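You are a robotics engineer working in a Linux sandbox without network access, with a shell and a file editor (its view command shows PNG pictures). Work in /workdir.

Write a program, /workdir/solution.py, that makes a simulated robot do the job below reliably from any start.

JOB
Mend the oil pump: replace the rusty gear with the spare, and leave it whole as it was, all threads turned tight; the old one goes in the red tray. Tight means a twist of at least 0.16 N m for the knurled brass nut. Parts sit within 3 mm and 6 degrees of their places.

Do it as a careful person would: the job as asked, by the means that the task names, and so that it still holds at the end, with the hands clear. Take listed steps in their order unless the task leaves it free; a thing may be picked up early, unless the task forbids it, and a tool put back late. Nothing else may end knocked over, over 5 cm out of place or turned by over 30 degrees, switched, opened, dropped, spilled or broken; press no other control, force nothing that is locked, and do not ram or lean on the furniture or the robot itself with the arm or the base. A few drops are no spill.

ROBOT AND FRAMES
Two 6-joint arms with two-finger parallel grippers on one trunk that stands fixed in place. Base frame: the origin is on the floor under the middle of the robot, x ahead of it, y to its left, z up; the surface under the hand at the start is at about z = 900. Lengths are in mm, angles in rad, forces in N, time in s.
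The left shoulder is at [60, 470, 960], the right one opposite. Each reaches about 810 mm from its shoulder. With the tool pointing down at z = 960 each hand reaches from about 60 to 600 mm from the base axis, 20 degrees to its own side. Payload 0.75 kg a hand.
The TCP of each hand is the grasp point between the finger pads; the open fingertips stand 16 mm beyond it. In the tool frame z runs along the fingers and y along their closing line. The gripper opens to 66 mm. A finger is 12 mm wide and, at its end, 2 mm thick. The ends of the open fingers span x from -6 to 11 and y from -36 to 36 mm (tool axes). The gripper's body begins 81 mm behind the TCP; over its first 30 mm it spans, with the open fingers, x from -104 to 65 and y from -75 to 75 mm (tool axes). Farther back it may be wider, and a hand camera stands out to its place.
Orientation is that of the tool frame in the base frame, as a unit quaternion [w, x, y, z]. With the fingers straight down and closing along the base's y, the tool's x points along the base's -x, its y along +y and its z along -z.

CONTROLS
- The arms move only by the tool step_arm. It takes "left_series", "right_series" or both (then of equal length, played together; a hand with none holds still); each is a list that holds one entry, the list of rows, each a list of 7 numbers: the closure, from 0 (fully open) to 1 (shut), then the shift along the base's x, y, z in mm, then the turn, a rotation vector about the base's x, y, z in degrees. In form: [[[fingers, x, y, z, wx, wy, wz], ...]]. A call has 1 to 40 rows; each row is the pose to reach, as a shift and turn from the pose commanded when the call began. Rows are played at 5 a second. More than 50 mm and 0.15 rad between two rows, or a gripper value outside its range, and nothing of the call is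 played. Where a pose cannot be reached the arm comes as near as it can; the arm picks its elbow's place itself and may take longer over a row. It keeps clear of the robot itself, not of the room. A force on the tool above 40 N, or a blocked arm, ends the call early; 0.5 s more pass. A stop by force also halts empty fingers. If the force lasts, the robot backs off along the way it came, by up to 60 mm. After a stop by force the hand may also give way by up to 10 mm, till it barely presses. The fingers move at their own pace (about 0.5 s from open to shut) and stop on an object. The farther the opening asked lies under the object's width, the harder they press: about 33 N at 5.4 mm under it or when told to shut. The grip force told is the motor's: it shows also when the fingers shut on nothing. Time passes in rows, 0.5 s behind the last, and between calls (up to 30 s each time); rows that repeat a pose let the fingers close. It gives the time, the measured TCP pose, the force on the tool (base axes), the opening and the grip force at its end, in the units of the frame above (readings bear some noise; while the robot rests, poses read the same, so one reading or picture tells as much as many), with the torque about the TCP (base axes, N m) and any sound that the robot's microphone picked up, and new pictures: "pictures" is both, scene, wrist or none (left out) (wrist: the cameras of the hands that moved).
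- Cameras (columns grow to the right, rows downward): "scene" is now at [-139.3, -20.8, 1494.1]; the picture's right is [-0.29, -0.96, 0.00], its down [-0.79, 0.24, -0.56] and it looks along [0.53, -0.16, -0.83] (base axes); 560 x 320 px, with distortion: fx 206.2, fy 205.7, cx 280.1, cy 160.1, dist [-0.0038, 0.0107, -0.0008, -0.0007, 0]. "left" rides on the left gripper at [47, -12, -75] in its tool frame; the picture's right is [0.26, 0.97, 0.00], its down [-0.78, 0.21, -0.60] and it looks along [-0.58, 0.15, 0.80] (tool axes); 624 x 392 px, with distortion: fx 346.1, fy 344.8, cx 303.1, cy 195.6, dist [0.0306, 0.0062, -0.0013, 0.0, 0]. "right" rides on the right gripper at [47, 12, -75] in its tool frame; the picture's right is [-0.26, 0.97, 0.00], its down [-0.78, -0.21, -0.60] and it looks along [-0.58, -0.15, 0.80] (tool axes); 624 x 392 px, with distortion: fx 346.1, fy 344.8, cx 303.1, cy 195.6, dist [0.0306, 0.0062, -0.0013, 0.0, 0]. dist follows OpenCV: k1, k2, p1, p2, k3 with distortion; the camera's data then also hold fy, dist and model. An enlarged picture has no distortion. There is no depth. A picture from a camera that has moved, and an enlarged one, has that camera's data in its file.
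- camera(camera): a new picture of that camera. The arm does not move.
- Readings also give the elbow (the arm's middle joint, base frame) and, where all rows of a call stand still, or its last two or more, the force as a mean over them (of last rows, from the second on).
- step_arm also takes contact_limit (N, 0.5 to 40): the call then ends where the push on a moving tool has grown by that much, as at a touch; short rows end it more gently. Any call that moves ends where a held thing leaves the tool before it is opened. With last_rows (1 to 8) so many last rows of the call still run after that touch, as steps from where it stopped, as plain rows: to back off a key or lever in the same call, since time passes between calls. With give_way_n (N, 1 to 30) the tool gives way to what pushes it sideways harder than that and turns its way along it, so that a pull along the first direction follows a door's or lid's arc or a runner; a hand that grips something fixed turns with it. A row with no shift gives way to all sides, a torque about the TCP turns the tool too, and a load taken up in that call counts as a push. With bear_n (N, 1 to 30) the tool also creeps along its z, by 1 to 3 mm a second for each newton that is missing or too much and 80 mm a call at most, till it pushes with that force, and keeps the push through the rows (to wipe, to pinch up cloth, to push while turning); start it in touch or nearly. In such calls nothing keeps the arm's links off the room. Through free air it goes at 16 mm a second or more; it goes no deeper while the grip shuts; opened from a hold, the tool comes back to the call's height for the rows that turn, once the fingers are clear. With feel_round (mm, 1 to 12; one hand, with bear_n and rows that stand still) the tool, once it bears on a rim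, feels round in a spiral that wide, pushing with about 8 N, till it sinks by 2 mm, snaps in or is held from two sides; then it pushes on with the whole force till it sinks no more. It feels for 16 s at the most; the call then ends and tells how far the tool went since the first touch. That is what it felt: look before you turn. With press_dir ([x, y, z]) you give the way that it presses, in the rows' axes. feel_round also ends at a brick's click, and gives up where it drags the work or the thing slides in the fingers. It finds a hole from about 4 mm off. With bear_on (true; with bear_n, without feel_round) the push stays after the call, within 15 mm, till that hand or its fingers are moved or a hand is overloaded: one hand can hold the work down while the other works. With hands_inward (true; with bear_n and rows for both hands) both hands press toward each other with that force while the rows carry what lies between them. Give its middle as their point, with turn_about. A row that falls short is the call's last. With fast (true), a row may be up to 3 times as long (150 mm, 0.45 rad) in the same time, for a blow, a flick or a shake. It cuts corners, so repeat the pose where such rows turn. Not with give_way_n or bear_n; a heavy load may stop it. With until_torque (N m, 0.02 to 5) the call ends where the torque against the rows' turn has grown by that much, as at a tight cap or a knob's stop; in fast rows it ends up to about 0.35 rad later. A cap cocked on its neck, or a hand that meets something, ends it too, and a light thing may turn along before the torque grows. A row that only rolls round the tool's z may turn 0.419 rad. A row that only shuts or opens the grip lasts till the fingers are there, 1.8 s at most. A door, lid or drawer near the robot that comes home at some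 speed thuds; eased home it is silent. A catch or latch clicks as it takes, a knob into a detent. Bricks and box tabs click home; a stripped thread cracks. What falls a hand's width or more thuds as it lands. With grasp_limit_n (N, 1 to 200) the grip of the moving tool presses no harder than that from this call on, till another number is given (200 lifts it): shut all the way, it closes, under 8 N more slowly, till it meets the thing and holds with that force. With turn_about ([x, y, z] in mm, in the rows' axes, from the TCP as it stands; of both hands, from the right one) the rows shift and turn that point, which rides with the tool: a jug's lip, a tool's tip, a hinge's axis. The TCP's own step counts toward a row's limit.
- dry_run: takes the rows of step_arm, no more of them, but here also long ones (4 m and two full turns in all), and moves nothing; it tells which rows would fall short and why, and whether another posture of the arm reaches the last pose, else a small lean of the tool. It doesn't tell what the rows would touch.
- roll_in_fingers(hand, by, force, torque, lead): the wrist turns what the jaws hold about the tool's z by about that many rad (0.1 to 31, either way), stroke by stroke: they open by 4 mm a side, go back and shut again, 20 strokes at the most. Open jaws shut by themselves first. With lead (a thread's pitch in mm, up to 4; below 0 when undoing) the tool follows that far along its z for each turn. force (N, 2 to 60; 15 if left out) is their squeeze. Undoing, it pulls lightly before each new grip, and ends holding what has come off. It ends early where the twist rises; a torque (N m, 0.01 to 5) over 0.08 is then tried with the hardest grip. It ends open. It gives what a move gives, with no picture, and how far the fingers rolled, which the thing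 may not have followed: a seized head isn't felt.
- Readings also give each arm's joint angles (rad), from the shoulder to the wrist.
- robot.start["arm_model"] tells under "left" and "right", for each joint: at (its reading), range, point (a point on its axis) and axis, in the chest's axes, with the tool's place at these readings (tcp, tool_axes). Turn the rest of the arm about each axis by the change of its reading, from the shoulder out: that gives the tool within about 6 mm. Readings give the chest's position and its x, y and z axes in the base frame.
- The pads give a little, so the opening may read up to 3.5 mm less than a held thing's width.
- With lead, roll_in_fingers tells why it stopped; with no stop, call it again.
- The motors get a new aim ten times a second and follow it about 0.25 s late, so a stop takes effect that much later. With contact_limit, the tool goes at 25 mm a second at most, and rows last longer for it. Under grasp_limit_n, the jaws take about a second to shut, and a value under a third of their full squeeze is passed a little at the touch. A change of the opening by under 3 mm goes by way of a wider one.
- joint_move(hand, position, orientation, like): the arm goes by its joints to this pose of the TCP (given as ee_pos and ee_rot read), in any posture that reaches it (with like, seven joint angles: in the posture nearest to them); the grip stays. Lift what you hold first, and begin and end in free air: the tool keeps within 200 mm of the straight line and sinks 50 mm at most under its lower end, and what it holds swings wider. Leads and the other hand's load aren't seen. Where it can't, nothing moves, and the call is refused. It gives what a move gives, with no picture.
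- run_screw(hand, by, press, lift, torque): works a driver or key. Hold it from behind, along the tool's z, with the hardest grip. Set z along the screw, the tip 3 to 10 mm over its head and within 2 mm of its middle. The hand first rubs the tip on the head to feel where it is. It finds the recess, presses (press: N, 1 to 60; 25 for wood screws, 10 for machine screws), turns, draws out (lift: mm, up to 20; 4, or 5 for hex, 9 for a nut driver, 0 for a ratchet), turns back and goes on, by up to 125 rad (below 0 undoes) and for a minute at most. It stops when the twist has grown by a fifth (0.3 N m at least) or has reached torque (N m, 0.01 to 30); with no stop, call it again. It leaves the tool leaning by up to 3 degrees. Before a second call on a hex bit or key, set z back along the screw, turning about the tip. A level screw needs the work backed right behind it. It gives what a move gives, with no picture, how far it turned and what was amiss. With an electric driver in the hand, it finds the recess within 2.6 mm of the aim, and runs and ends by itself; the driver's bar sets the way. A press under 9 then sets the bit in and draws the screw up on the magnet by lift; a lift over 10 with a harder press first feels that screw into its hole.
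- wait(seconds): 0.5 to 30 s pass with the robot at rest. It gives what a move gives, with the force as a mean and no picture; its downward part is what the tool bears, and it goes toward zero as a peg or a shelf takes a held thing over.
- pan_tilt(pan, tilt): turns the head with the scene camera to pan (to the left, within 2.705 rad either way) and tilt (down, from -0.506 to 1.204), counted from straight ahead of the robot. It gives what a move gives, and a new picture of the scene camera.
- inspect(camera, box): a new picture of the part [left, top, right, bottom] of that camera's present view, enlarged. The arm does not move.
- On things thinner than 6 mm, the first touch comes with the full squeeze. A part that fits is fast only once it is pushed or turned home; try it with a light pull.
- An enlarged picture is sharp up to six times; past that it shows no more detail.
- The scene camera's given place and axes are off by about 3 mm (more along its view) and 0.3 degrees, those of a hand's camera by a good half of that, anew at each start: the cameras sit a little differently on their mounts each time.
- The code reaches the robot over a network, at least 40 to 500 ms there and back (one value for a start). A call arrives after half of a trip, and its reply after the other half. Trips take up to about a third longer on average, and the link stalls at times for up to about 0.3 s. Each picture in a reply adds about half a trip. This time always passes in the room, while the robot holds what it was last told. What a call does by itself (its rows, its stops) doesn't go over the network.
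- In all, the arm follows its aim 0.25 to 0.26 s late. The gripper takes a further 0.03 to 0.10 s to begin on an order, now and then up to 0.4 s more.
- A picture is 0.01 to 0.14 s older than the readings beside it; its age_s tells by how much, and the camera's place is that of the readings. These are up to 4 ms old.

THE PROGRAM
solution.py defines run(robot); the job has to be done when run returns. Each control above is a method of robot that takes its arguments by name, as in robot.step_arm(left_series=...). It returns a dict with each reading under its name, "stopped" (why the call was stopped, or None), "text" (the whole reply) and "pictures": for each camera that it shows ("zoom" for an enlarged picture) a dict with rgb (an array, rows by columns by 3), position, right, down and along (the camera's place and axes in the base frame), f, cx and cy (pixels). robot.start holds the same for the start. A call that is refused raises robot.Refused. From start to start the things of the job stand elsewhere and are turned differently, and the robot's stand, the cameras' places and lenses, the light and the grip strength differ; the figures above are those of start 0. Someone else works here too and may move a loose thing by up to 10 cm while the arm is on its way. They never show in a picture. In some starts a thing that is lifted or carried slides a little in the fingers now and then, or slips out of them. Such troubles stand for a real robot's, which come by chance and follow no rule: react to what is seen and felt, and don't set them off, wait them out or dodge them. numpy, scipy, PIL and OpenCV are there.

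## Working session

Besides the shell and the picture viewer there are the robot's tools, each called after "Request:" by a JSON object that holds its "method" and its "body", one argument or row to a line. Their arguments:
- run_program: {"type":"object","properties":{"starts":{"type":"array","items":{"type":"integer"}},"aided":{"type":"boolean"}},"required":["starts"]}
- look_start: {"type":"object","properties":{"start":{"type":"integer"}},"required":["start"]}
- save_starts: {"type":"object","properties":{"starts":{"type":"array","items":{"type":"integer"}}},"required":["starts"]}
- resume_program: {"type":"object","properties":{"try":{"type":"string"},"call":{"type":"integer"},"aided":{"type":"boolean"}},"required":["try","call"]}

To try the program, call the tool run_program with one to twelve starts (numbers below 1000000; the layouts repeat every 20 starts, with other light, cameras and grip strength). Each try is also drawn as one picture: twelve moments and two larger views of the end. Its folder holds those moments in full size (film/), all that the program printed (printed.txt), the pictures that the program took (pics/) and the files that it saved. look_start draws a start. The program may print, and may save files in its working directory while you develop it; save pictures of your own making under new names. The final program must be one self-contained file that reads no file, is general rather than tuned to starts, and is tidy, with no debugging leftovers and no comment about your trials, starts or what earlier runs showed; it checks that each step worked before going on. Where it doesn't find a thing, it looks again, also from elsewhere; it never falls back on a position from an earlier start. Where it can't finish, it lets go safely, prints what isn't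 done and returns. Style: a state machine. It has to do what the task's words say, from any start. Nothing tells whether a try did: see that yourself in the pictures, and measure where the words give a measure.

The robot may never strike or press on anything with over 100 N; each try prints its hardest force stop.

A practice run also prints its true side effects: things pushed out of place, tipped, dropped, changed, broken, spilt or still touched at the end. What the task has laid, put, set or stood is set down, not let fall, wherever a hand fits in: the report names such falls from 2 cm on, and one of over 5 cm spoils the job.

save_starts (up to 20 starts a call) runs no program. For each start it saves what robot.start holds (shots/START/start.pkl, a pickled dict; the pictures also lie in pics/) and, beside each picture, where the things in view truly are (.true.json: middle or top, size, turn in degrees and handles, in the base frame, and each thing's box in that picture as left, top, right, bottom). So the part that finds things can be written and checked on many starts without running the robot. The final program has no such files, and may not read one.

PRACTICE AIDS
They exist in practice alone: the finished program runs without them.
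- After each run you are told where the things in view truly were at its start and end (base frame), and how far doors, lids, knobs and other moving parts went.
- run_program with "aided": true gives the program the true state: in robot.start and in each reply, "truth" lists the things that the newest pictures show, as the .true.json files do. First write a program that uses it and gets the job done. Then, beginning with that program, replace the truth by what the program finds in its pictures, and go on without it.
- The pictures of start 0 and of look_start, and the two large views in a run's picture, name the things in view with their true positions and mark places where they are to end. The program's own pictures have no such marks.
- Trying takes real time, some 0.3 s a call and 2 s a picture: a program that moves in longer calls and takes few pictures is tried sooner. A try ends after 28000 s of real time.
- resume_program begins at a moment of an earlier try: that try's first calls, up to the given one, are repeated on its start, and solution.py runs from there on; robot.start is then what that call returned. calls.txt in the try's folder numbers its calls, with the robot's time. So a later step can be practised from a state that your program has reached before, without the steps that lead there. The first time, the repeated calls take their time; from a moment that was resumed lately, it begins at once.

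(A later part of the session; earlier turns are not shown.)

```bash
cd /workdir && cat src/c_parts.py src/d_kin.py src/e_arm.py
```

```text
# ---------------------------------------------------------------- the parts, each in its own frame (mm)

STUDS = [(-52, -36), (52, 36), (52, -36), (-52, 36)]     # crosswise
DRIVER, IDLER = (-18, 0), (18, 0)
GEAR_SEAT = 17.0         # heights over the bench: a gear's foot in its bore,
FACE = 46.0              # the body's joint face,
COVER_TOP = 53.0         # the nuts' seat,
STUD_TOP = 64.0
SHAFT_TOP = 88.0
TEETH_FOOT = 10.5        # over a gear's foot
TOOTH = 30 * DEG
PITCH = 1.25
THREAD = 8.0             # a nut's rise from its seat to where it runs off the thread


def circle(r, z, at=(0, 0), n=24):
    a = np.arange(n) * 2 * math.pi / n
    return np.c_[at[0] + r * np.cos(a), at[1] + r * np.sin(a), np.full(n, float(z))]


def rounded(half_x, half_y, r, z, n=5):
    corners = []
    for k, (sx, sy) in enumerate(((1, 1), (-1, 1), (-1, -1), (1, -1))):
        a = (k + np.linspace(0, 1, n + 1)) * math.pi / 2
        corners.append(np.c_[sx * (half_x - r) + r * np.cos(a), sy * (half_y - r) + r * np.sin(a), np.full(n + 1, float(z))])
    return np.vstack(corners)


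def cylinder(r, z0, z1, cue=None, at=(0, 0)):
    return Solid(np.r_[circle(r, z0, at), circle(r, z1, at)], cue)


def slab(half_x, half_y, r, z0, z1, cue=None):
    return Solid(np.r_[rounded(half_x, half_y, r, z0), rounded(half_x, half_y, r, z1)], cue)


def box(xs, ys, zs, cue=None):
    return Solid(list(itertools.product(xs, ys, zs)), cue)


def teeth(channel):
    profile = np.array([[13.7, -2.25], [14.7, -2.25], [18, -1.9], [20.5, -0.7], [20.5, 0.7], [18, 1.9], [14.7, 2.25], [13.7, 2.25]])
    low, high = (np.c_[profile, np.full(len(profile), z)] for z in (TEETH_FOOT, 28.4))
    tooth = [Solid(np.r_[low[1:-1], high[1:-1]], (channel, 1, 0.5)), Line(high[1:-1], (channel, 1, 1), closed=False),
             Line(low[1:-1], (channel, 1, 1), -Z, closed=False)]
    return [piece for k in range(12) for piece in placed(tooth, spun(pose(), k * TOOTH))]


def gear_shape(channel):
    return teeth(channel) + [cylinder(14.9, TEETH_FOOT, 28.4), cylinder(6.9, 1, TEETH_FOOT, (channel, 1, 0.5)),
                             Solid(np.r_[circle(6.9, 28.4), circle(6.9, 46.2), circle(5.4, 48)], (BRIGHT, 0, 1)),
                             Line(circle(5.4, 48), (BRIGHT, 0, 0.5))]


def cover_shape():
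    return [Solid(np.r_[rounded(65, 49, 13, 0.6), rounded(65, 49, 13, 6), rounded(64, 48, 12, 7)], (BRIGHT, 1, 1)),
            slab(31.9, 13.5, 13.4, 7, 18.9), Line(rounded(31.9, 13.45, 13.35, 18.9), (BRIGHT, 1, 0.5)),
            cylinder(11.2, 18.9, 21.5, None, IDLER), Line(circle(11.2, 21.5, IDLER), (BRIGHT, 1, 1)),
            Line(circle(7.85, 18.9, DRIVER), (BRIGHT, -1, 1)), *(Line(circle(4.9, 7, at), (BRIGHT, -1, 0.5)) for at in STUDS)]


def body_shape():
    shape = [slab(94.85, 69.85, 1, 0, 10.9), Line(rounded(94.85, 69.85, 1, 10.9), (BRIGHT, 0, 0.5)),
             slab(64.75, 48.65, 12.2, 10.9, 45, (WARM, -1, 1)), cylinder(6.8, FACE, SHAFT_TOP - 1, (BRIGHT, 0, 0.4), DRIVER)]
    for s in (-1, 1):
        shape += [box((55 * s, 87.6 * s), (-13.4, 13.4), (10.9, 19.1), (WARM, -1, 1)),
                  cylinder(6.2, 19.1, 24.8, (WARM, 1, 0.4), (s * 77, 0)),
                  Solid(np.r_[circle(9.4, s * 51, (0, 28.7)), circle(9.4, s * 59.7, (0, 28.7))][:, [0, 2, 1]], (WARM, 1, 0.4))]
    return shape + [Solid(np.r_[circle(3.9, FACE, at), circle(3.9, STUD_TOP - 1.2, at), circle(2.9, STUD_TOP - 0.2, at)], (BRIGHT, 0, 1))
                    for at in STUDS]


def open_face():
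    a = np.linspace(-1, 1, 30) * (math.pi - math.acos(18 / 21.6))
    return [Line(rounded(65, 49, 13, FACE), (BRIGHT, 0, 1)),
            *(Line(np.c_[s * (18 + 21.6 * np.cos(a)), 21.6 * np.sin(a), np.full(len(a), FACE)], (BRIGHT, -1, 1),
                   closed=False, inside=(s * 18, 0, FACE)) for s in (1, -1))]


# held: the thing's pose in the tool frame; the fingers come with that opening, and shut to between least and most
Grip = namedtuple("Grip", "held least most opening lean")


def grips(point, width, leans, azimuths=(0,), aside=2.0):
    """Ways to take a thing at a point on its axis, with the fingers leant against that axis by so many degrees."""
    return [Grip(pose((2.5 if lean else aside, 0, 7.6 + min(2.4, 4.8 * abs(math.sin(lean * DEG)))))
                 @ inv(pose(point, attitude(azimuth * DEG, lean * DEG))), width - 5, width + 2, width + 15, lean)
            for lean in leans for azimuth in azimuths]


def rough_grips(bulk, point):
    """Shallow grips that close on a thing obliquely or end to end, with little room to spare. They only serve
    to get it out of a corner."""
    corners, found = np.vstack([solid.corners for solid in bulk]) - point, []
    for oblique, lean in itertools.product(range(-90, 91, 30), range(-180, 180, 30)):
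        R = turn(X * oblique * DEG) @ attitude(0, lean * DEG)
        low, high = (f(corners @ R[:, 1]) for f in (np.min, np.max))
        if abs(oblique) < 90 or lean == 90:
            found.append(Grip(pose((3, 0, 11)) @ inv(pose(point + R[:, 1] * (low + high) / 2, R)), 8, high - low + 3, high - low + 8, 0))
    return found


def tilt_in(grip):
    """The angle between a held thing's axis and the fingers."""
    return angle_between(grip.held[:3, 2], -Z)


class Kind:
    """What is known of one sort of thing: its edges (shape), the room it takes (bulk), its tint, the spins about
    its axis that look different and those that leave it the same (symmetry), the tilts at which it can rest,
    its grips and rough grips, and how far it must be drawn straight up to be clear of its seat."""

    def __init__(self, shape, bulk, tint, radius, spins, symmetry=(0,), tilts=(), grips=(), rough=(), draw=0):
        self.shape, self.bulk, self.tint, self.radius = shape, bulk, np.array(tint), radius
        self.spins, self.symmetry, self.tilts = (np.radians(list(a)) for a in (spins, symmetry, tilts))
        self.grips, self.rough, self.draw = grips, rough, draw
        self.corners = np.vstack([solid.corners for solid in bulk])
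        self.middle = (self.corners.min(0) + self.corners.max(0)) / 2

    def resting(self, point, R=np.eye(3)):
        """The pose, turned by R, in which it rests on a level surface with its middle over that point."""
        return pose([*(point - R @ self.middle)[:2], point[2] - (self.corners @ R[2]).min()], R)

    def alike(self, T):
        return [spun(T, angle) for angle in self.symmetry]


NUT_BULK = [cylinder(10.8, 6.8, 18.4, (WARM, 1, 1)), cylinder(7.3, 0, 6.8, (WARM, 1, 0.7))]
NUT_GRIPS = grips((0, 0, 12.6), 21.6, range(-114, 115, 6), aside=0) + grips((0, 0, 7), 21.6, range(120, 241, 6))
NUT = Kind(NUT_BULK + [Line(circle(4.13, 18.4), (BRIGHT, -1, 1)), Line(circle(4.13, 0), (BRIGHT, -1, 1), -Z)], NUT_BULK,
           (0.065, 0.15, 0.1), 12, [0], range(0, 360, 15), (90, 180), NUT_GRIPS, rough_grips(NUT_BULK, Z * 10.5), 15)
GEAR_BULK = [cylinder(20.5, TEETH_FOOT, 28.4), cylinder(6.9, 0, 48)]
GEAR_GRIPS = grips((0, 0, 41), 13.8, range(-72, 73, 8)) + grips((0, 0, 19.5), 41, range(70, 291, 10))
SPARE, RUSTY = (Kind(gear_shape(channel), GEAR_BULK, tint, 22, (0, 10, 20), range(0, 360, 30), (40, 90, 124, 180),
                     GEAR_GRIPS, rough_grips(GEAR_BULK, Z * 19.5), 33)
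                for channel, tint in ((BRIGHT, (-0.015, 0, 0.13)), (ORANGE, (0.17, 0.11, 0.08))))
COVER = Kind(cover_shape(), [slab(65, 49, 13, 0, 7), slab(32, 13.5, 13, 7, 21.5)], (-0.02, -0.02, 0.19), 52,
             range(0, 360, 15), tilts=(10, 24), grips=grips((-4, 0, 18), 27, range(-30, 31, 6), (180, 0)), draw=47)
BODY, OPEN_FACE = body_shape(), open_face()
DRIVER_TEETH = [piece for piece in teeth(BRIGHT) if isinstance(piece, Line)]
PUMP = Kind(BODY + placed(COVER.shape, pose(Z * FACE)) + [p for at in STUDS for p in placed(NUT.shape, pose([*at, COVER_TOP]))],
            [slab(95, 70, 1, 0, 11), slab(65, 49, 12, 11, FACE - 1.5), box((-88, 88), (-14, 14), (11, 25)), box((-10, 10), (-60, 60), (19, 38)),
             cylinder(7, FACE, SHAFT_TOP, None, DRIVER), *(cylinder(4, FACE, STUD_TOP, None, at) for at in STUDS)],
            COVER.tint, 60, range(0, 360, 12))
TRAY = Kind([Solid(np.r_[rounded(69.3, 54, 11, 0), rounded(70.6, 55.6, 11, 29.5)], (WARM, 1, 1)),
             Line(rounded(67.4, 52.4, 8, 29.5), (BRIGHT, 0, 0.3))],
            [box((-70, 70), (-55, 55), (0, 4)), *(box((s * 63, s * 71), (-56, 56), (0, 30)) for s in (1, -1)),
             *(box((-71, 71), (s * 48, s * 56), (0, 30)) for s in (1, -1))], (0.37, 0.01, 0.11), 60, range(0, 180, 12))
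BLOCK = Kind([slab(50, 50, 4.5, 0, 18, (WARM, 1, 1)), Line(circle(7.2, 18), (BRIGHT, -1, 1))], [slab(50, 50, 4.5, 0, 18)],
             (0.04, 0.09, 0.18), 52, range(0, 90, 10))
LEAFLET = Kind([Line([[-211, -99, 0], [211, -99, 0], [211, 53, 263], [-211, 53, 263]], (BRIGHT, 1, 1), (0, -0.87, 0.5))],
               [Solid([[x, y, z] for x in (-222, 222) for y, z in ((-110, 0), (48, 274), (108, 0))])],
               (-0.01, 0, 0.21), 170, range(-170, 0, 8))


# ---------------------------------------------------------------- the gripper, in the tool frame

def both_fingers(points, opening):
    """Points of a finger, with y counted outward from its pad, on either side."""
    return [(np.array(points, float) + Y * opening / 2) * [1, side, 1] for side in (1, -1)]


def finger_edges(opening):
    corners = [[17.9, 5.8, -35], [8.35, 0, 16], [-1.3, -0.2, 15.3], [-19.2, 4.7, -35], [8.3, 1.8, 16], [18.6, 24.1, -35]]
    return [Line(points, (BRIGHT, 0, weight), -Z, False, (far + ridge) / 2)
            for near, tip, heel, far, back, ridge in both_fingers(corners, opening)
            for points, weight in (([tip, heel, far], 1), ([back, ridge], 1), ([tip, near], 0.5))]


FINGER = [[8.5, 0, 16], [-1.5, 0, 16], [8.5, 2, 16], [-1.5, 2, 16], [20, 5, -45], [-23, 4, -45], [21, 29, -45], [-23, 29, -45]]
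FINGER_ROOT = [[32, -1.5, -47], [35, 40, -47], [-30, -1.5, -47], [-30, 40, -47], [-30, -1.5, -70], [25, -1.5, -70], [-30, 40, -70]]
FINGER_BULK = [[Solid(points) for points in both_fingers(part, 0)] for part in (FINGER, FINGER_ROOT)]
HAND_BULK = [Solid([[x, s * y, z] for x, y in ((65, 40), (35, 75), (-35, 75), (-104, 45)) for s in (1, -1) for z in (-81, -125)]),
             box((33, 62), (-27, 27), (-81, -62)), cylinder(55, -240, -125)]


def finger_bulk(T, opening):
    return [solid.at(T @ pose(Y * side * opening / 2)) for pair in FINGER_BULK for solid, side in zip(pair, (1, -1))]


def gripper_bulk(T, opening):
    return placed(HAND_BULK, T) + finger_bulk(T, opening)


# ---------------------------------------------------------------- the arms

JOINTS = [0, 1, 3, 4, 5, 6]      # the third reading is no joint
WRIST = 200.0                    # from the wrist's centre to the TCP
REACH = 593.0                    # the farthest that the wrist is taken from the shoulder
SLACK = 6.0                      # and how much farther, where a thing turns out to need it


def from_quaternion(q):
    return Rotation.from_quat([q[1], q[2], q[3], q[0]]).as_matrix()


def to_quaternion(R):
    x, y, z, w = Rotation.from_matrix(R).as_quat()
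    return [float(w), float(x), float(y), float(z)]


class Chain:
    """Forward and inverse kinematics of one arm, from the model that the robot gives."""

    def __init__(self, start, hand):
        model, chest = start["arm_model"][hand], np.array(start["chest position"], float)
        self.at = np.array(model["at"])[JOINTS]
        self.points = np.array(model["point"])[JOINTS] + chest
        self.axes = np.array([unit(axis) for axis in np.array(model["axis"])[JOINTS]])
        self.range = np.array(model["range"])[JOINTS]
        self.tool = pose(model["tcp"] + chest, Rotation.from_matrix(np.array(model["tool_axes"]).T).as_matrix())
        self.shoulder = self.points[1]

    def forward(self, q):
        """The tool's pose, its Jacobian, and a point on each joint's axis."""
        T, axes, points = np.eye(4), np.zeros((6, 3)), np.zeros((6, 3))
        for i in range(6):
            axes[i], points[i] = T[:3, :3] @ self.axes[i], T[:3, :3] @ self.points[i] + T[:3, 3]
            R = turn(self.axes[i] * (q[i] - self.at[i]))
            T = T @ pose(self.points[i] - R @ self.points[i], R)
        T = T @ self.tool
        return T, np.vstack([np.cross(axes, T[:3, 3] - points).T, axes.T]), points

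    def inverse(self, T, q):
        q = np.array(q, float)
        for _ in range(40):
            here, J, _ = self.forward(q)
            step = np.linalg.lstsq(J, difference(T, here), rcond=None)[0]
            q += step * min(1, 0.3 / (np.abs(step).max() + 1e-12))
            q[2] = max(q[2], 0.03)
            if np.abs(step).max() < 1e-5:
                break
        return q


WANDER = np.diag(np.r_[np.radians([0.06, 0.07, 0.1, 0.12, 0.12, 0.15]), 0.2, 0.2, 0] ** 2)    # of an arm's errors, from move to move


class Arm:
    """One soft arm. All poses are true poses in the world. The motors' readings are off by errors, an offset of each
    joint and a shift of the whole arm, which a Kalman filter learns from what the hand's camera shows.
    Commands carry extra for the joints' sag and friction."""

    def __init__(self, robot, side):
        self.robot, self.side = robot, side
        self.chain = Chain(robot.start, side)
        self.bias = np.zeros(6)         # learnt extra for each joint
        self.opening = 66.0
        self.forget()
        self.note(robot.start)
        self.resync()
        view = View(robot.start["pictures"][side])
        self.mount, self.calibration = inv(self.read) @ view.T, Fit(pose())
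        self.calibrate(view)

    def calibrate(self, view):
        """Finds the camera's true place on the hand from where its picture shows the fingers."""
        view.T = self.mount
        fit = locate(view, finger_edges(self.width), [pose(Z * z) for z in (-4, -2, 0, 2, 4)], 22, spread(3, 0.1), keep=5)
        if fit.holds(120, 0.5) and fit.merit > self.calibration.merit:
            self.mount, self.calibration = inv(fit.T) @ self.mount, fit

    def note(self, reply):
        s = self.side
        self.read = pose(reply[s + "_ee_pos"], from_quaternion(reply[s + "_ee_rot"]))
        self.q = self.chain.inverse(self.read, np.array(reply[s + "_joint angles"])[JOINTS])
        self.width, self.squeeze = reply[s + "_gripper_width"], reply[s + "_gripper_force"]
        self.force, self.torque = np.array(reply[s + "_wrist_force"]), np.array(reply[s + "_torque"])

    def resync(self):
        """Takes the measured pose for the commanded one, where that is not known: at the start and after a stop."""
        self.command, self.goal, self.slide = self.read, self.q, np.zeros(6)
        self.in_step = False

    def get_in_step(self):
        """In free air: gives the arm one absolute command, from which all further rows count."""
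        if not self.in_step:
            command = self.command_for(self.goal, np.zeros(6))
            self.note(self.robot.joint_move(hand=self.side, position=command[:3, 3].tolist(), orientation=to_quaternion(command[:3, :3]),
                                            like=np.insert(self.goal, 2, 0).tolist()))
            self.command, self.in_step = command, True

    def forget(self):
        """Starts the filter from what is known without a look: the errors turn the tool more than they shift it."""
        self.errors, self.doubt = np.zeros(9), np.diag([(1.5 * DEG) ** 2] * 6 + [0] * 3)
        q = self.joints_for(pose(self.chain.shoulder + 450 * X, attitude(0)))
        self.weigh_in(self.sensitivity(q)[:3], np.zeros(3), 4.0 ** 2 * np.eye(3))
        self.doubt[6:, 6:] = np.diag([3.0, 3.0, 1.0]) ** 2

    def sensitivity(self, q):
        return np.c_[self.chain.forward(q + self.errors[:6])[1], np.eye(6, 3)]

    def weigh_in(self, H, miss, noise, gate=math.inf):
        """One step of the filter. A miss that is far larger than expected widens the doubt first; past the gate
        it is not believed. Tells whether it is."""
        surprise = miss @ np.linalg.solve(H @ self.doubt @ H.T + noise, miss)
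        self.surprise = surprise  #dev
        if surprise > gate:
            return False
        self.doubt = self.doubt + WANDER * np.clip(surprise / 8 - 2, 0, 50)
        gain = self.doubt @ H.T @ np.linalg.inv(H @ self.doubt @ H.T + noise)
        self.errors, self.doubt = self.errors + gain @ miss, self.doubt - gain @ H @ self.doubt
        return True

    def learn(self, view, fit, T, leeway, gate=math.inf):
        """The view shows at fit.T a thing that should be at T, to within the covariance leeway. Corrects the errors
        and the view's pose, and tells whether that is believed."""
        H = carry(fit.T[:3, 3] - self.pose[:3, 3]) @ self.sensitivity(self.q)
        believed = self.weigh_in(H, difference(T, fit.T), 4 * np.linalg.inv(fit.information + spread(50, 30)) + leeway, gate)
        view.T = self.pose @ self.mount
        return believed

    def pose_at(self, q):
        return shifted(self.chain.forward(q + self.errors[:6])[0], self.errors[6:])

    def joints_for(self, T, near=None):
        mirror = np.sign(self.chain.axes[0, 2])
        near = [mirror * self.radial(T), 0.3, 0.9, 0, 1.8, -mirror * self.roll(T)] if near is None else near + self.errors[:6]
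        return self.chain.inverse(shifted(T, -self.errors[6:]), near) - self.errors[:6]

    @property
    def pose(self):
        return self.pose_at(self.q)

    @property
    def target(self):
        return self.pose_at(self.goal)

    def radial(self, T):
        return heading(T[:3, 3] - self.chain.shoulder)

    def roll(self, T):
        """The bearing of the tool at T, counted from the direction in which the arm reaches out."""
        return wrap(heading(-slant_of(T).T @ T[:3, 0]) - self.radial(T))

    def stretch(self, T):
        """The distance from the shoulder to the wrist with the tool at T."""
        return math.dist(apply(T, -Z * WRIST), self.chain.shoulder + self.errors[6:])

    def reaches(self, T, slack=0.0):
        if not 220 < self.stretch(T) <= REACH + slack:
            return False
        q = self.joints_for(T)
        return q[4] > 0.35 and np.all(q > self.chain.range[:, 0] + 0.06) and np.all(q < self.chain.range[:, 1] - 0.06)

    def leant_into_reach(self, T):
        axis = np.cross(level(self.radial(T)), Z)
        for lean in np.arange(0, 50) * DEG:
            leant = turned_about(T, T[:3, 3], turn(axis * lean))
            if self.stretch(leant) <= REACH + SLACK:
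                break
        return leant

    def command_for(self, q, slide):
        """The command that holds the joints at q against their sag, and pulls them on against
        their friction in the directions that slide gives."""
        out = np.linalg.norm((self.chain.forward(q)[2] - self.chain.shoulder)[:, :2], axis=1)
        sag = np.array([0, 0.039 * out[4], 0.028 * (out[4] - out[2]), 0, 0, 0]) * 1e-3
        friction = np.array([2.5, 0.026 * out[4], 8.5, 3, 4, 3.5]) * 1e-3
        return self.chain.forward(q - sag + friction * slide + self.bias)[0]

    def commands(self, poses):
        """The commands that lead the tool through the poses."""
        out = []
        for T in poses:
            q = self.joints_for(T, self.goal)
            self.slide = np.clip(self.slide + (q - self.goal) / 0.002, -0.8, 0.8)
            self.goal = q
            out.append(self.command_for(q, self.slide))
        return out

    def play(self, commands, **options):
        """Plays the commands in turn, with steps between those that lie too far apart for one row."""
        most, path = (0.44 if options.get("fast") else 0.145), []
        for T in commands:
            path += self.line(T, 48, path[-1] if path else self.command, most)
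        for first in range(0, len(path), 40):
            steps = [difference(T, self.command) for T in path[first:first + 40]]
            rows = [[1 - self.opening / 66, *map(float, d[:3]), *map(float, np.degrees(d[3:]))] for d in steps]
            reply = self.robot.step_arm(**{self.side + "_series": [rows]}, **options)
            self.note(reply)
            self.command = path[first + len(rows) - 1]
            if reply["stopped"]:
                self.resync()
                raise Setback(f"the {self.side} arm stopped: {reply['stopped']}")

    def line(self, T, step, start=None, most_turn=0.12):
        start = self.target if start is None else start
        d = difference(T, start)
        rows = int(max(np.linalg.norm(d[:3]) / step, np.linalg.norm(d[3:]) / most_turn)) + 1
        return [moved(start, d * (k + 1) / rows) for k in range(rows)]

    def move(self, T, step=15.0):
        self.play(self.commands(self.line(T, step)))

    def error(self, T, point=(0, 0, 0)):
        """How far a point that rides with the tool is from where it would be with the tool at T."""
        return apply(T, point) - apply(self.pose, point)

    def settle(self, T, across=1.0, along=2.0, point=(0, 0, 0), above=5.0, tries=4):
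        """Brings the tool to T, to within so many mm across and along the vertical if it can. It comes
        down the last bit in a dying shake of all joints, after which friction holds none of them back."""
        signs = np.array([1.5, 1.2, -1.25, 2, 1.7, 1.7])
        for _ in range(tries):
            commands = self.commands(self.line(shifted(T, Z * above), 12.0))
            for k, size in enumerate([*np.linspace(1.8, 0.5, 8), 0]):
                self.goal = self.joints_for(shifted(T, Z * above * max(0, 1 - k / 4)), self.goal)
                commands.append(self.command_for(self.goal, signs * size * (-1) ** k))
            self.slide = np.zeros(6)
            self.play(commands)
            miss = self.error(T, point)
            log("      settle", miss, np.degrees(difference(T, self.pose)[3:]), "bias", self.bias * 1e3)  #dev
            if flat(miss) < across and abs(miss[2]) < along:
                return
            self.bias = np.clip(self.bias + 0.6 * (self.goal - self.q), -0.03, 0.03)

    def probe(self, mm, firmly=7.0):
        """Goes up or down by so many mm in small steps. Tells whether something resists before that:
        a stiff posture shows this in the force, a soft one in how far the tool stays behind."""
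        for T in self.line(shifted(self.target, Z * mm), 2.5):
            before = self.pose[2, 3]
            self.play(self.commands([T]))
            gone, lag, push = np.sign(mm) * np.array([self.pose[2, 3] - before, self.error(T)[2], -self.force[2]])
            log(f"      probe {self.pose[2, 3]:.1f} gone {gone:.1f} lag {lag:.1f} push {push:.1f}", self.error(T)[:2])  #dev
            if push > 1.6 * firmly or (gone < 1 and lag + push / 3 > firmly):
                return True
        return False

    def relax(self):
        """Stops pressing on what the tool has met."""
        self.goal, self.slide = self.q, np.zeros(6)
        self.play([self.command_for(self.goal, self.slide)])

    def fingers(self, opening, squeeze=200):
        self.opening = float(np.clip(opening, 0, 66))
        self.play([self.command], grasp_limit_n=squeeze)

    def look(self):
        view = View(self.robot.camera(camera=self.side)["pictures"][self.side])
        if not self.calibration.support:
            self.calibrate(view)
        view.T = self.pose @ self.mount
        mask = np.zeros(view.hidden.shape, np.uint8)
        for solid in finger_bulk(self.pose, self.width):
            cv2.fillConvexPoly(mask, cv2.convexHull(view.project(solid.corners).astype(np.int32)), 1)
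        view.hidden = cv2.dilate(mask, np.ones((7, 7), np.uint8)) > 0
        return view
```

```bash
cd /workdir && cat src/f_bench.py && sed -n 1,250p src/g_hand.py
```

```text
# ---------------------------------------------------------------- what is where

class Place(Enum):
    UNKNOWN = auto()
    LOOSE = auto()
    HAND = auto()
    PUMP = auto()
    TRAY = auto()


class Thing:
    def __init__(self, name, kind, seat=None):
        self.name, self.kind, self.place = name, kind, Place.UNKNOWN
        self.seat = seat        # its pose in the pump's frame, when it is fitted
        self.T = None           # where it was last known to be
        self.tight = False
        self.counted = True     # whether a nut's rise on its stud is known from its turns

    @property
    def middle(self):
        return apply(self.T, self.kind.middle)


class Bench:
    """The things of the job and those that stand in its way, and how to find them in pictures."""

    def __init__(self, robot):
        self.robot = robot
        self.pump, self.tray = Thing("pump", PUMP), Thing("red tray", TRAY)
        self.leaflet, self.block = Thing("leaflet", LEAFLET), Thing("block", BLOCK)
        self.cover = Thing("cover", COVER, pose(Z * FACE))
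        self.rusty, self.spare = (Thing(name, kind, pose([*IDLER, GEAR_SEAT])) for name, kind in (("rusty gear", RUSTY), ("spare", SPARE)))
        self.nuts = [Thing(f"nut {k + 1}", NUT, pose([*at, COVER_TOP])) for k, at in enumerate(STUDS)]
        self.things = [self.pump, self.tray, self.leaflet, self.block, self.cover, self.rusty, self.spare, *self.nuts]
        self.scene = self.ground = self.edge = None

    def seat(self, thing, rise=0.0):
        return shifted(self.pump.T @ thing.seat, Z * rise)

    def rise(self, thing):
        return thing.T[2, 3] - self.seat(thing)[2, 3]

    def solids(self, *but):
        return [solid for thing in self.things if thing not in but and thing.place not in (Place.UNKNOWN, Place.HAND)
                for solid in placed(thing.kind.bulk, thing.T)]

    def pump_edges(self, but=None):
        """The pump as it now stands, in its own frame, and the things that this takes in."""
        fitted = [t for t in (self.cover, *self.nuts) if t.place is Place.PUMP and t is not but]
        shape = BODY + (OPEN_FACE if self.cover.place is not Place.PUMP else [])
        for thing in fitted:
            shape = shape + placed(thing.kind.shape, inv(self.pump.T) @ thing.T)
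        return shape, [self.pump, *fitted]

    def floor_under(self, point, solids):
        top = np.array([*point[:2], BENCH + 60])
        return top[2] - 60 * min([1, *(solid.entry(top, np.array([-60 * Z]))[0] for solid in solids)])

    def identify(self, view, thing, point, mm, loose):
        """Tries a thing, in each way that it can rest, within so many mm of where the view shows a point.
        Loose tells how far off the view's own pose may be, in mm and degrees."""
        kind, eye = thing.kind, view.T[:3, 3]
        shape, things = self.pump_edges() if thing is self.pump and thing.T is not None else (kind.shape, [thing])
        others, supports = self.solids(*things), []
        for z in BENCH + np.array([0, 4, 11, 18, FACE, COVER_TOP]):
            under = eye + (point - eye) * (z + kind.middle[2] - eye[2]) / (point[2] - eye[2])
            if z == BENCH or (kind.grips and abs(self.floor_under(under, others) - z) < 2):
                supports.append([*under[:2], z])
        pixels = min(mm * view.f[0] / math.dist(eye, point), 60)
        best = Fit(None)
        for tilts, give in (([0], 0), (kind.tilts, 8)):
            turns = [turn(level(toward) * tilt) @ turn(Z * spin) for tilt in tilts for spin in kind.spins
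                     for toward in np.arange(0, 360, 30 if 0 < tilt < math.pi else 360) * DEG]
            if turns and best.share < 0.65:
                prior = spread((15, 15, loose[0] + give / 4), (loose[1] + give, loose[1] + give, 12))
                guesses = [kind.resting(np.array(support), R) for support in supports for R in turns]
                best = best_of([best, locate(view, shape, guesses, pixels, prior, others, 4 + give // 2, on_level=True)])
        log(f"    identify {thing.name} at {point.round()}: {best.support:.0f} {best.share:.2f}", apply(best.T, kind.middle) if best.support else "", round(tilt_of(best.T) / DEG) if best.support else "")  #dev
        return best

    def search(self, view, thing, close_up, loose, patches=5):
        """Looks for a thing where the view has patches of its tint; close_up(point) gives a view of each."""
        kind, near = thing.kind, None if thing.T is None else thing.middle
        twins = [t.middle for t in self.things if t is not thing and t.kind.bulk is kind.bulk and t.place not in (Place.UNKNOWN, Place.HAND)]
        fits = []
        for point in Map(view, BENCH + kind.middle[2]).blobs(kind.tint, kind.radius, self.solids(thing), near)[:patches]:
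            fit = self.identify(close_up(point), thing, point, 12 + 0.6 * kind.radius, loose)
            if fit.holds(25, 0.45) and all(math.dist(apply(fit.T, kind.middle), twin) > kind.radius for twin in twins):
                fits.append(fit)
                if fit.share > 0.6:
                    break
        if fits:
            self.found(thing, max(fits, key=lambda fit: fit.share).T)
        return bool(fits)

    def found(self, thing, T):
        """Notes a thing's pose, and from that its place."""
        if tilt_of(T) < 5 * DEG:
            T = turned_about(T, apply(T, thing.kind.middle), turn_onto(T[:3, 2], Z))
        if not thing.kind.grips:
            T = upright(T, BENCH)
        if thing is self.pump:
            self.carry_fitted(T)
        thing.T, thing.place = T, Place.LOOSE
        if thing.seat is not None and self.sits(thing):
            play = np.array([1, 1, 0]) * (thing is self.cover)
            off = np.clip(T[:3, 3] - self.seat(thing)[:3, 3], -play, play + Z * THREAD * (thing.kind is NUT))
            thing.T, thing.place = pose(self.seat(thing)[:3, 3] + off, upright(T, 0)[:3, :3]), Place.PUMP
        elif thing is self.rusty and self.tray.place is Place.LOOSE:
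            if np.all(np.abs(apply(inv(self.tray.T), thing.middle)) < (58, 44, 34)):
                thing.place = Place.TRAY

    def carry_fitted(self, T):
        """The fitted things go with the pump to the pose T. When it is first found, it is whole."""
        if self.pump.T is None:
            for thing in (self.cover, self.rusty, *self.nuts):
                thing.T, thing.place = T @ thing.seat, Place.PUMP
            return
        for thing in self.things:
            if thing.place is Place.PUMP:
                thing.T = T @ inv(self.pump.T) @ thing.T

    def sits(self, thing):
        off = difference(thing.T, self.seat(thing))
        turned = thing is self.cover and abs(off[5]) > 4 * DEG
        return flat(off) < 3 and flat(off[3:]) < 6 * DEG and not turned and -7 < off[2] < (THREAD + 5 if thing.kind is NUT else 4)

    def over_pump(self, point):
        return bool(np.all(np.abs(apply(inv(self.pump.T), point)[:2]) < (95, 70)))

    def face(self, pan=0.0, tilt=0.85):
        self.scene = View(self.robot.pan_tilt(pan=pan, tilt=tilt)["pictures"]["scene"])

    def enlarged(self, point, zoom):
        half = np.array([self.scene.width, self.scene.height]) / zoom / 2
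        middle = np.clip(self.scene.project(point), half, [self.scene.width, self.scene.height] - half)
        box = [int(round(v)) for v in (*(middle - half), *(middle + half))]
        return View(self.robot.inspect(camera="scene", box=box)["pictures"]["zoom"])

    def scan(self, thing):
        """Looks for a thing with the head's camera, as it now faces."""
        zoom = min(6.0, 300 / thing.kind.radius)
        return self.search(self.scene, thing, lambda point: self.enlarged(point, zoom), (1.0, 0.5))

    def chart(self):
        """Notes the bench's front edge and where it is cluttered."""
        self.ground = Map(self.scene, BENCH)
        self.edge = self.ground.brink(self.pump.T[:3, 3])

    def inset(self, points):
        """How far points lie in from the bench's front edge."""
        return (points - self.edge[0]) @ self.edge[1]

    def spots(self, thing, wish):
        """Free spots for a thing on the bench and, for a gear, on the block round its hole.
        Those come first for which wish(points) is least."""
        radius, solids = thing.kind.radius, self.solids(thing)
        window = np.ones((2 * int(radius / Map.CELL) + 1,) * 2, np.uint8)
        clutter = cv2.dilate(self.ground.roughness() + ~self.ground.shown, window)[::4, ::4].ravel()
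        points = self.ground.points[::4, ::4].reshape(-1, 3)
        if thing.kind.bulk is GEAR_BULK and self.block.place is Place.LOOSE:
            points, clutter = np.r_[points, apply(self.block.T, circle(29, 18, n=12))], np.r_[clutter, np.full(12, 0.4)]
        inset = self.inset(points)
        cost = wish(points) + 150 * clutter + 2 * np.maximum(0, 70 - inset)
        room = cylinder(radius + 8 * (thing.kind is NUT), 0, 20)
        for k in np.argsort(cost):
            if radius + 15 < inset[k] < 240:
                here = room.at(pose(points[k]))
                if all(here.gap(solid) > 11 for solid in solids if solid.corners[:, 2].max() > points[k, 2] + 1):
                    yield points[k]

    def rests(self, thing, points, tilts):
        """The goals of a thing that is to be let go at one of the points, tilted by so many degrees. Of the ways
        to turn it about its own axis, they take that which keeps the fingers steepest."""
        kind, solids = thing.kind, self.solids(thing)

        def roomy(T):
            return self.inset(apply(T, kind.corners)).min() > 12 and all(kind.bulk[0].at(T).gap(solid) > 15 for solid in solids)

        def goals(grip):
            R = attitude(0) @ grip.held[:3, :3]
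            out = unit(R[:, 2] * [1, 1, 0] + 1e-3 * X)
            turns = [turn(Z * yaw * DEG) @ turn_onto(R[:, 2], math.sin(tilt * DEG) * out + math.cos(tilt * DEG) * Z) @ R
                     for tilt in tilts for yaw in range(0, 360, 15)]
            poses = [kind.resting(point, R) for point in points for R in turns]
            return list(filter(roomy, poses)) if kind is COVER else poses

        return goals


# ---------------------------------------------------------------- a hand at work

STANDOFF = 45.0          # a hand looks at a thing from so far behind its grasp
CLUTCH = 30.0            # at this squeeze the pads slip on a nut before its thread suffers
SNUG, TIGHT = 0.11, 0.16  # N m on a nut that has met its seat, and on a tight one
GUESS = 4.5              # how far a nut's rise may be misjudged in a picture

Plan = namedtuple("Plan", "effort grip source")


class Hand(Arm):
    """An arm that knows the bench. Goals are given as a function from a grip to the poses that the thing may end in."""

    def __init__(self, robot, side, bench):
        super().__init__(robot, side)
        self.bench = bench
        self.home = pose([260, self.chain.shoulder[1], 1140], attitude(0))
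        self.load = self.grip = None
        self.acquainted = False         # whether its readings have been tied to the pump

    # ------------------------------------------------------------ planning

    def clearance(self, bulk, solids):
        return min([*(piece.corners[:, 2].min() - BENCH for piece in bulk), *(piece.gap(solid) for piece in bulk for solid in solids)])

    def ranked(self, grip, poses):
        """Those poses of a held thing that are roughly in reach, with the effort of each, the easiest first."""
        options, back = [], inv(grip.held)
        for T in poses:
            G = T @ back
            slant, stretch = angle_between(G[:3, 2], -Z) / DEG, self.stretch(G)
            if slant < 56 and stretch <= REACH + SLACK:
                options.append((slant + 5 * abs(self.roll(G)) + 0.2 * max(0, stretch - 560), T))
        return sorted(options, key=lambda option: option[0])

    def fits(self, thing, grip, T, solids, slack=0.0):
        """Whether the hand can come to a thing at T, or leave it there, and draw it straight up."""
        G = T @ inv(grip.held)
        return (self.reaches(shifted(G, Z * thing.kind.draw), slack) and self.reaches(G, slack) and
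                all(self.clearance(gripper_bulk(backed(G, mm), grip.opening), solids) > 2.5 - slack / 3 for mm in (0, 22, STANDOFF)))

    def choose(self, thing, grip, poses, slack=0.0):
        solids = self.bench.solids(thing)
        return next((T for _, T in self.ranked(grip, poses) if self.fits(thing, grip, T, solids, slack)), None)

    def plan(self, thing, T, goals, slack=0.0, rough=False):
        """The easiest way to take a thing at T so that it can go on to one of its goals, if there is any."""
        sources, options = thing.kind.alike(T), []
        for grip in thing.kind.rough if rough else thing.kind.grips:
            here = self.ranked(grip, sources)
            there = here and self.ranked(grip, goals(grip))
            if there:
                options.append((here[0][0] + there[0][0] + 0.2 * abs(grip.lean), grip))
        for effort, grip in sorted(options, key=lambda option: option[0]):
            source = self.choose(thing, grip, sources, slack)
            if source is not None and self.choose(thing, grip, goals(grip), slack) is not None:
                return Plan(effort, grip, source)
        return None

    def goal_for(self, goals):
        """Where the load, as it now sits in the fingers, is best taken; None if the hand cannot."""
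        poses = goals(self.grip)
        T = self.choose(self.load, self.grip, poses)
        return self.choose(self.load, self.grip, poses, SLACK) if T is None else T

    # ------------------------------------------------------------ moving

    def bulk(self, T):
        return gripper_bulk(T, self.width) + (placed(self.load.kind.bulk, T @ self.grip.held) if self.load else [])

    def crossing(self, T, height, bow):
        """Level poses from above the present one to above T; bow bends them toward the robot."""
        ends = self.target, T
        points, rolls = [E[:3, 3] for E in ends], [self.roll(E) for E in ends]
        slants = [turn_vector(slant_of(E)) for E in ends]
        steps = max(flat(points[1] - points[0]) / 30, abs(rolls[1] - rolls[0]) / 0.14, math.dist(*slants) / 0.1)
        poses = []
        for s in np.linspace(0, 1, int(steps) + 2):
            p, roll, slant = ((1 - s) * a + s * b for a, b in (points, rolls, slants))
            at = pose([p[0] - bow * math.sin(math.pi * s), p[1], max(p[2], height)])
            poses.append(pose(at[:3, 3], turn(slant) @ attitude(self.radial(at) + roll)))
        return poses

    def travel(self, T):
        """Up, across and down to T, no higher than it takes to keep clear of all that is known."""
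        self.get_in_step()
        self.bias = np.zeros(6)
        self.doubt = self.doubt + WANDER
        solids = self.bench.solids()
        hang = max(E[2, 3] - min(piece.corners[:, 2].min() for piece in self.bulk(E)) for E in (self.target, T))
        routes = []
        for over, bow in itertools.product((50, 80, 110, 150), (0, 50)):
            poses = self.crossing(T, BENCH + over + hang, bow)
            routes.append((min(self.clearance(self.bulk(self.leant_into_reach(P)), solids) for P in poses), poses))
            if routes[-1][0] > 15:
                break
        room, poses = max(routes, key=lambda route: route[0])
        log(f"    {self.side} travel to {T[:3, 3].round()} room {room:.0f} of {len(routes)}")  #dev
        self.follow(self.line(poses[0], 20) + poses[1:] + self.line(T, 20, poses[-1]))

    def follow(self, poses):
        self.play(self.commands([self.leant_into_reach(P) for P in poses]))

    def overlook(self, point, height):
        """Goes to where the camera has a point in the middle of its picture, from so far above."""
        out = level(self.radial(pose(point)))
        self.travel(self.leant_into_reach(pose(point + Z * height - out * 0.45 * height, attitude(heading(out)))))

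    def retire(self):
        if math.dist(self.target[:3, 3], self.home[:3, 3]) > 30:
            self.travel(self.home)

    # ------------------------------------------------------------ looking

    def load_solids(self):
        return placed(self.load.kind.bulk, self.pose @ self.grip.held) if self.load else []

    def anchor(self, view, but=None):
        """Ties the arm's readings to the pump as a view shows it. Tells whether it does."""
        pump = self.bench.pump
        shape, things = self.bench.pump_edges(but)
        others = self.bench.solids(*things) + self.load_solids()
        prior = spread(3, 1, self.pose[:3, 3] - pump.T[:3, 3])
        fit = best_of([refine(view, shape, pump.T, prior, others, (7, 4, 3, 2)), locate(view, shape, [pump.T], 12, prior, others)])
        if not self.acquainted or fit.share < 0.5:
            fit = best_of([fit, locate(view, shape, [spun(pump.T, a * DEG) for a in (-4, 0, 4)], 50, prior / 16, others, 6)])
        seen, before = pump.T @ inv(fit.T) @ self.pose, self.pose  #dev
        show(view, shape, fit.T, others, "anchor")  #dev
        if not (fit.holds(70, 0.5) or (fit.holds(40, 0.33) and math.dist(fit.T[:3, 3], pump.T[:3, 3]) < 8)):
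            log(f"    anchor {fit.support:.0f} {fit.share:.2f} FAILS")  #dev
            return False
        self.learn(view, fit, pump.T, variances(0.2, 0.1))
        log(f"    anchor {fit.support:.0f} {fit.share:.2f} s{self.surprise:.0f} saw", difference(seen, before) * UNITS, "took", difference(self.pose, before) * UNITS)  #dev
        self.acquainted = True
        return True

    def view_pump(self, but=None):
        view = self.look()
        if not self.anchor(view, but):
            self.acquainted = False
            raise Setback("the pump does not show where it was")
        return view

    def gauge(self, thing):
        """Measures how a thing sits on the pump, and notes its place from that. A nut keeps the rise
        that its turns were counted to, if the picture agrees."""
        view, bench, kind = self.view_pump(thing), self.bench, thing.kind
        others, prior = bench.solids(thing), spread((0.6, 0.6, 3), (1, 1, 8))
        fit = best_of(refine(view, kind.shape, spun(bench.seat(thing, rise), spin), prior, others)
                      for rise in np.arange(0, 20, 3.0) for spin in kind.spins[kind.spins < TOOTH])
        log(f"    gauge {thing.name} {fit.support:.0f} {fit.share:.2f}", difference(fit.T, bench.seat(thing)) * UNITS)  #dev
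        show(view, kind.shape, fit.T, others, "gauge")  #dev
        if not fit.holds(25, 0.4):
            thing.place = Place.UNKNOWN
            raise Setback(f"the {thing.name} does not show on the pump")
        if not (kind is NUT and thing.place is Place.PUMP and math.dist(fit.T[:3, 3], thing.T[:3, 3]) < GUESS):
            thing.counted = False
            bench.found(thing, fit.T)
        if kind is COVER and thing.place is Place.PUMP:
            bench.found(thing, refine(view, kind.shape, thing.T, spread((1, 1, 0.01), (0.01, 0.01, 1)), others).T)
            log("      cover at", difference(thing.T, bench.seat(thing)) * UNITS)  #dev

    def sight(self, thing, mm):
        """Finds a loose thing anew, within so many mm of where it was or else anywhere in view.
        One that stands upright also tells the hand its height and tilt."""
        bench, kind, view = self.bench, thing.kind, self.look()
        if bench.over_pump(thing.middle):
            self.anchor(view)
        pixels = mm * view.f[0] / math.dist(view.T[:3, 3], thing.middle)
        guesses = [spun(thing.T, spin) for spin in kind.spins[kind.spins < TOOTH]]
        tilt = 8 if tilt_of(thing.T) > 5 * DEG else 2.5
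        others = bench.solids(thing) + self.load_solids()
        fit = locate(view, kind.shape, guesses, pixels, spread((10, 10, 4), (tilt, tilt, 10)), others)
        log(f"    sight {thing.name} {fit.support:.0f} {fit.share:.2f}", difference(fit.T, thing.T) * UNITS)  #dev
        show(view, kind.shape, fit.T, (), "sight")  #dev
        if fit.share < 0.5 and kind.grips:
            fit = best_of([fit, bench.identify(view, thing, thing.middle, 20, (4, 2.5))])
        if not fit.holds(40, 0.42):
            if self.load or not bench.search(view, thing, lambda point: view, (4, 2.5), 3):
                thing.place = Place.UNKNOWN
                raise Setback(f"the {thing.name} is not where it was")
            return
        T, in_hand = fit.T, inv(self.pose) @ fit.T
        floor = bench.floor_under(T[:3, 3], bench.solids(thing)) if kind.grips else BENCH
        before = self.pose  #dev
        if tilt_of(T) < 9 * DEG and self.learn(view, fit, upright(T, floor), variances((200, 200, 0.5), (0.3, 0.3, 90)), 40):
            T = refine(view, kind.shape, upright(self.pose @ in_hand, floor), spread((10, 10, 0.4), (0.3, 0.3, 10)), others).T
        log(f"      s{self.surprise:.0f} took", difference(self.pose, before) * UNITS, "thing", difference(T, thing.T) * UNITS)  #dev
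        bench.found(thing, T)

    def review(self, thing, mm):
        if thing.place is not Place.PUMP:
            self.sight(thing, mm)
        elif thing.kind is COVER:
            self.view_pump()
        else:
            self.gauge(thing)

    def watch(self, fresh=False):
        """Sees how the load sits in the fingers, which changes when it is freshly taken or slides. Returns the view."""
        self.feel()
        masked, kind = self.look(), self.load.kind
        view, fingers = copy.copy(masked), finger_bulk(self.pose, self.width)
        view.hidden = np.zeros_like(masked.hidden)
        T, pinch = self.pose @ self.grip.held, apply(self.pose, (2, 0, 8))
        axes = np.kron(np.eye(2), self.pose[:3, :3])
        prior = axes @ spread(1, (1, 1.5, 3), np.array([2, 0, 8]) - self.grip.held[:3, 3]) @ axes.T
        fit = refine(view, kind.shape, T, prior * (1 if fresh else 16), fingers, (9, 6, 4, 2.5) if fresh else (4, 2.5))
        kept = fit  #dev
        slid = refine(view, kind.shape, T, prior / 9, fingers, (9, 6, 4, 2.5))
        if slid.share < 0.7:
            guesses = [turned_about(spun(T, spin), pinch, turn(self.pose[:3, 1] * swing * DEG))
                       for swing in (-24, -12, 0, 12, 24) for spin in kind.spins[kind.spins < TOOTH]]
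            slid = best_of([slid, locate(view, kind.shape, guesses, 30, prior / 16, fingers)])
        if slid.merit > 1.25 * fit.merit:
            fit = slid
        log(f"    watch {self.load.name} {kept.support:.0f} {kept.share:.2f} slid {slid.support:.0f} {slid.share:.2f}", difference(inv(self.pose) @ fit.T, self.grip.held) * UNITS)  #dev
        show(view, kind.shape, fit.T, fingers, "watch")  #dev
        if fit.holds(20, 0.3):
            self.grip = self.grip._replace(held=inv(self.pose) @ fit.T)
        return masked

    # ------------------------------------------------------------ taking and leaving

    def feel(self):
        """Makes sure that the load is still between the fingers."""
        self.load.T = self.pose @ self.grip.held
        if self.width < self.grip.least - 1:
            thing, self.load = self.load, None
            thing.place = Place.UNKNOWN
            raise Setback(f"the {thing.name} slipped out of the fingers")

    def pinch(self, thing, grip, squeeze=200):
        self.fingers(0, squeeze)
        if not grip.least < self.width < grip.most:
            width = self.width
            self.fingers(grip.opening)
            raise Setback(f"the fingers shut to {width:.0f} mm on the {thing.name}")

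    def take_on(self, thing, grip):
        self.load, self.grip = thing, grip
        thing.place, thing.tight = Place.HAND, False

    def back_off(self):
        self.follow(self.line(backed(self.target, STANDOFF), 10))

    def let_go(self):
        self.relax()
```

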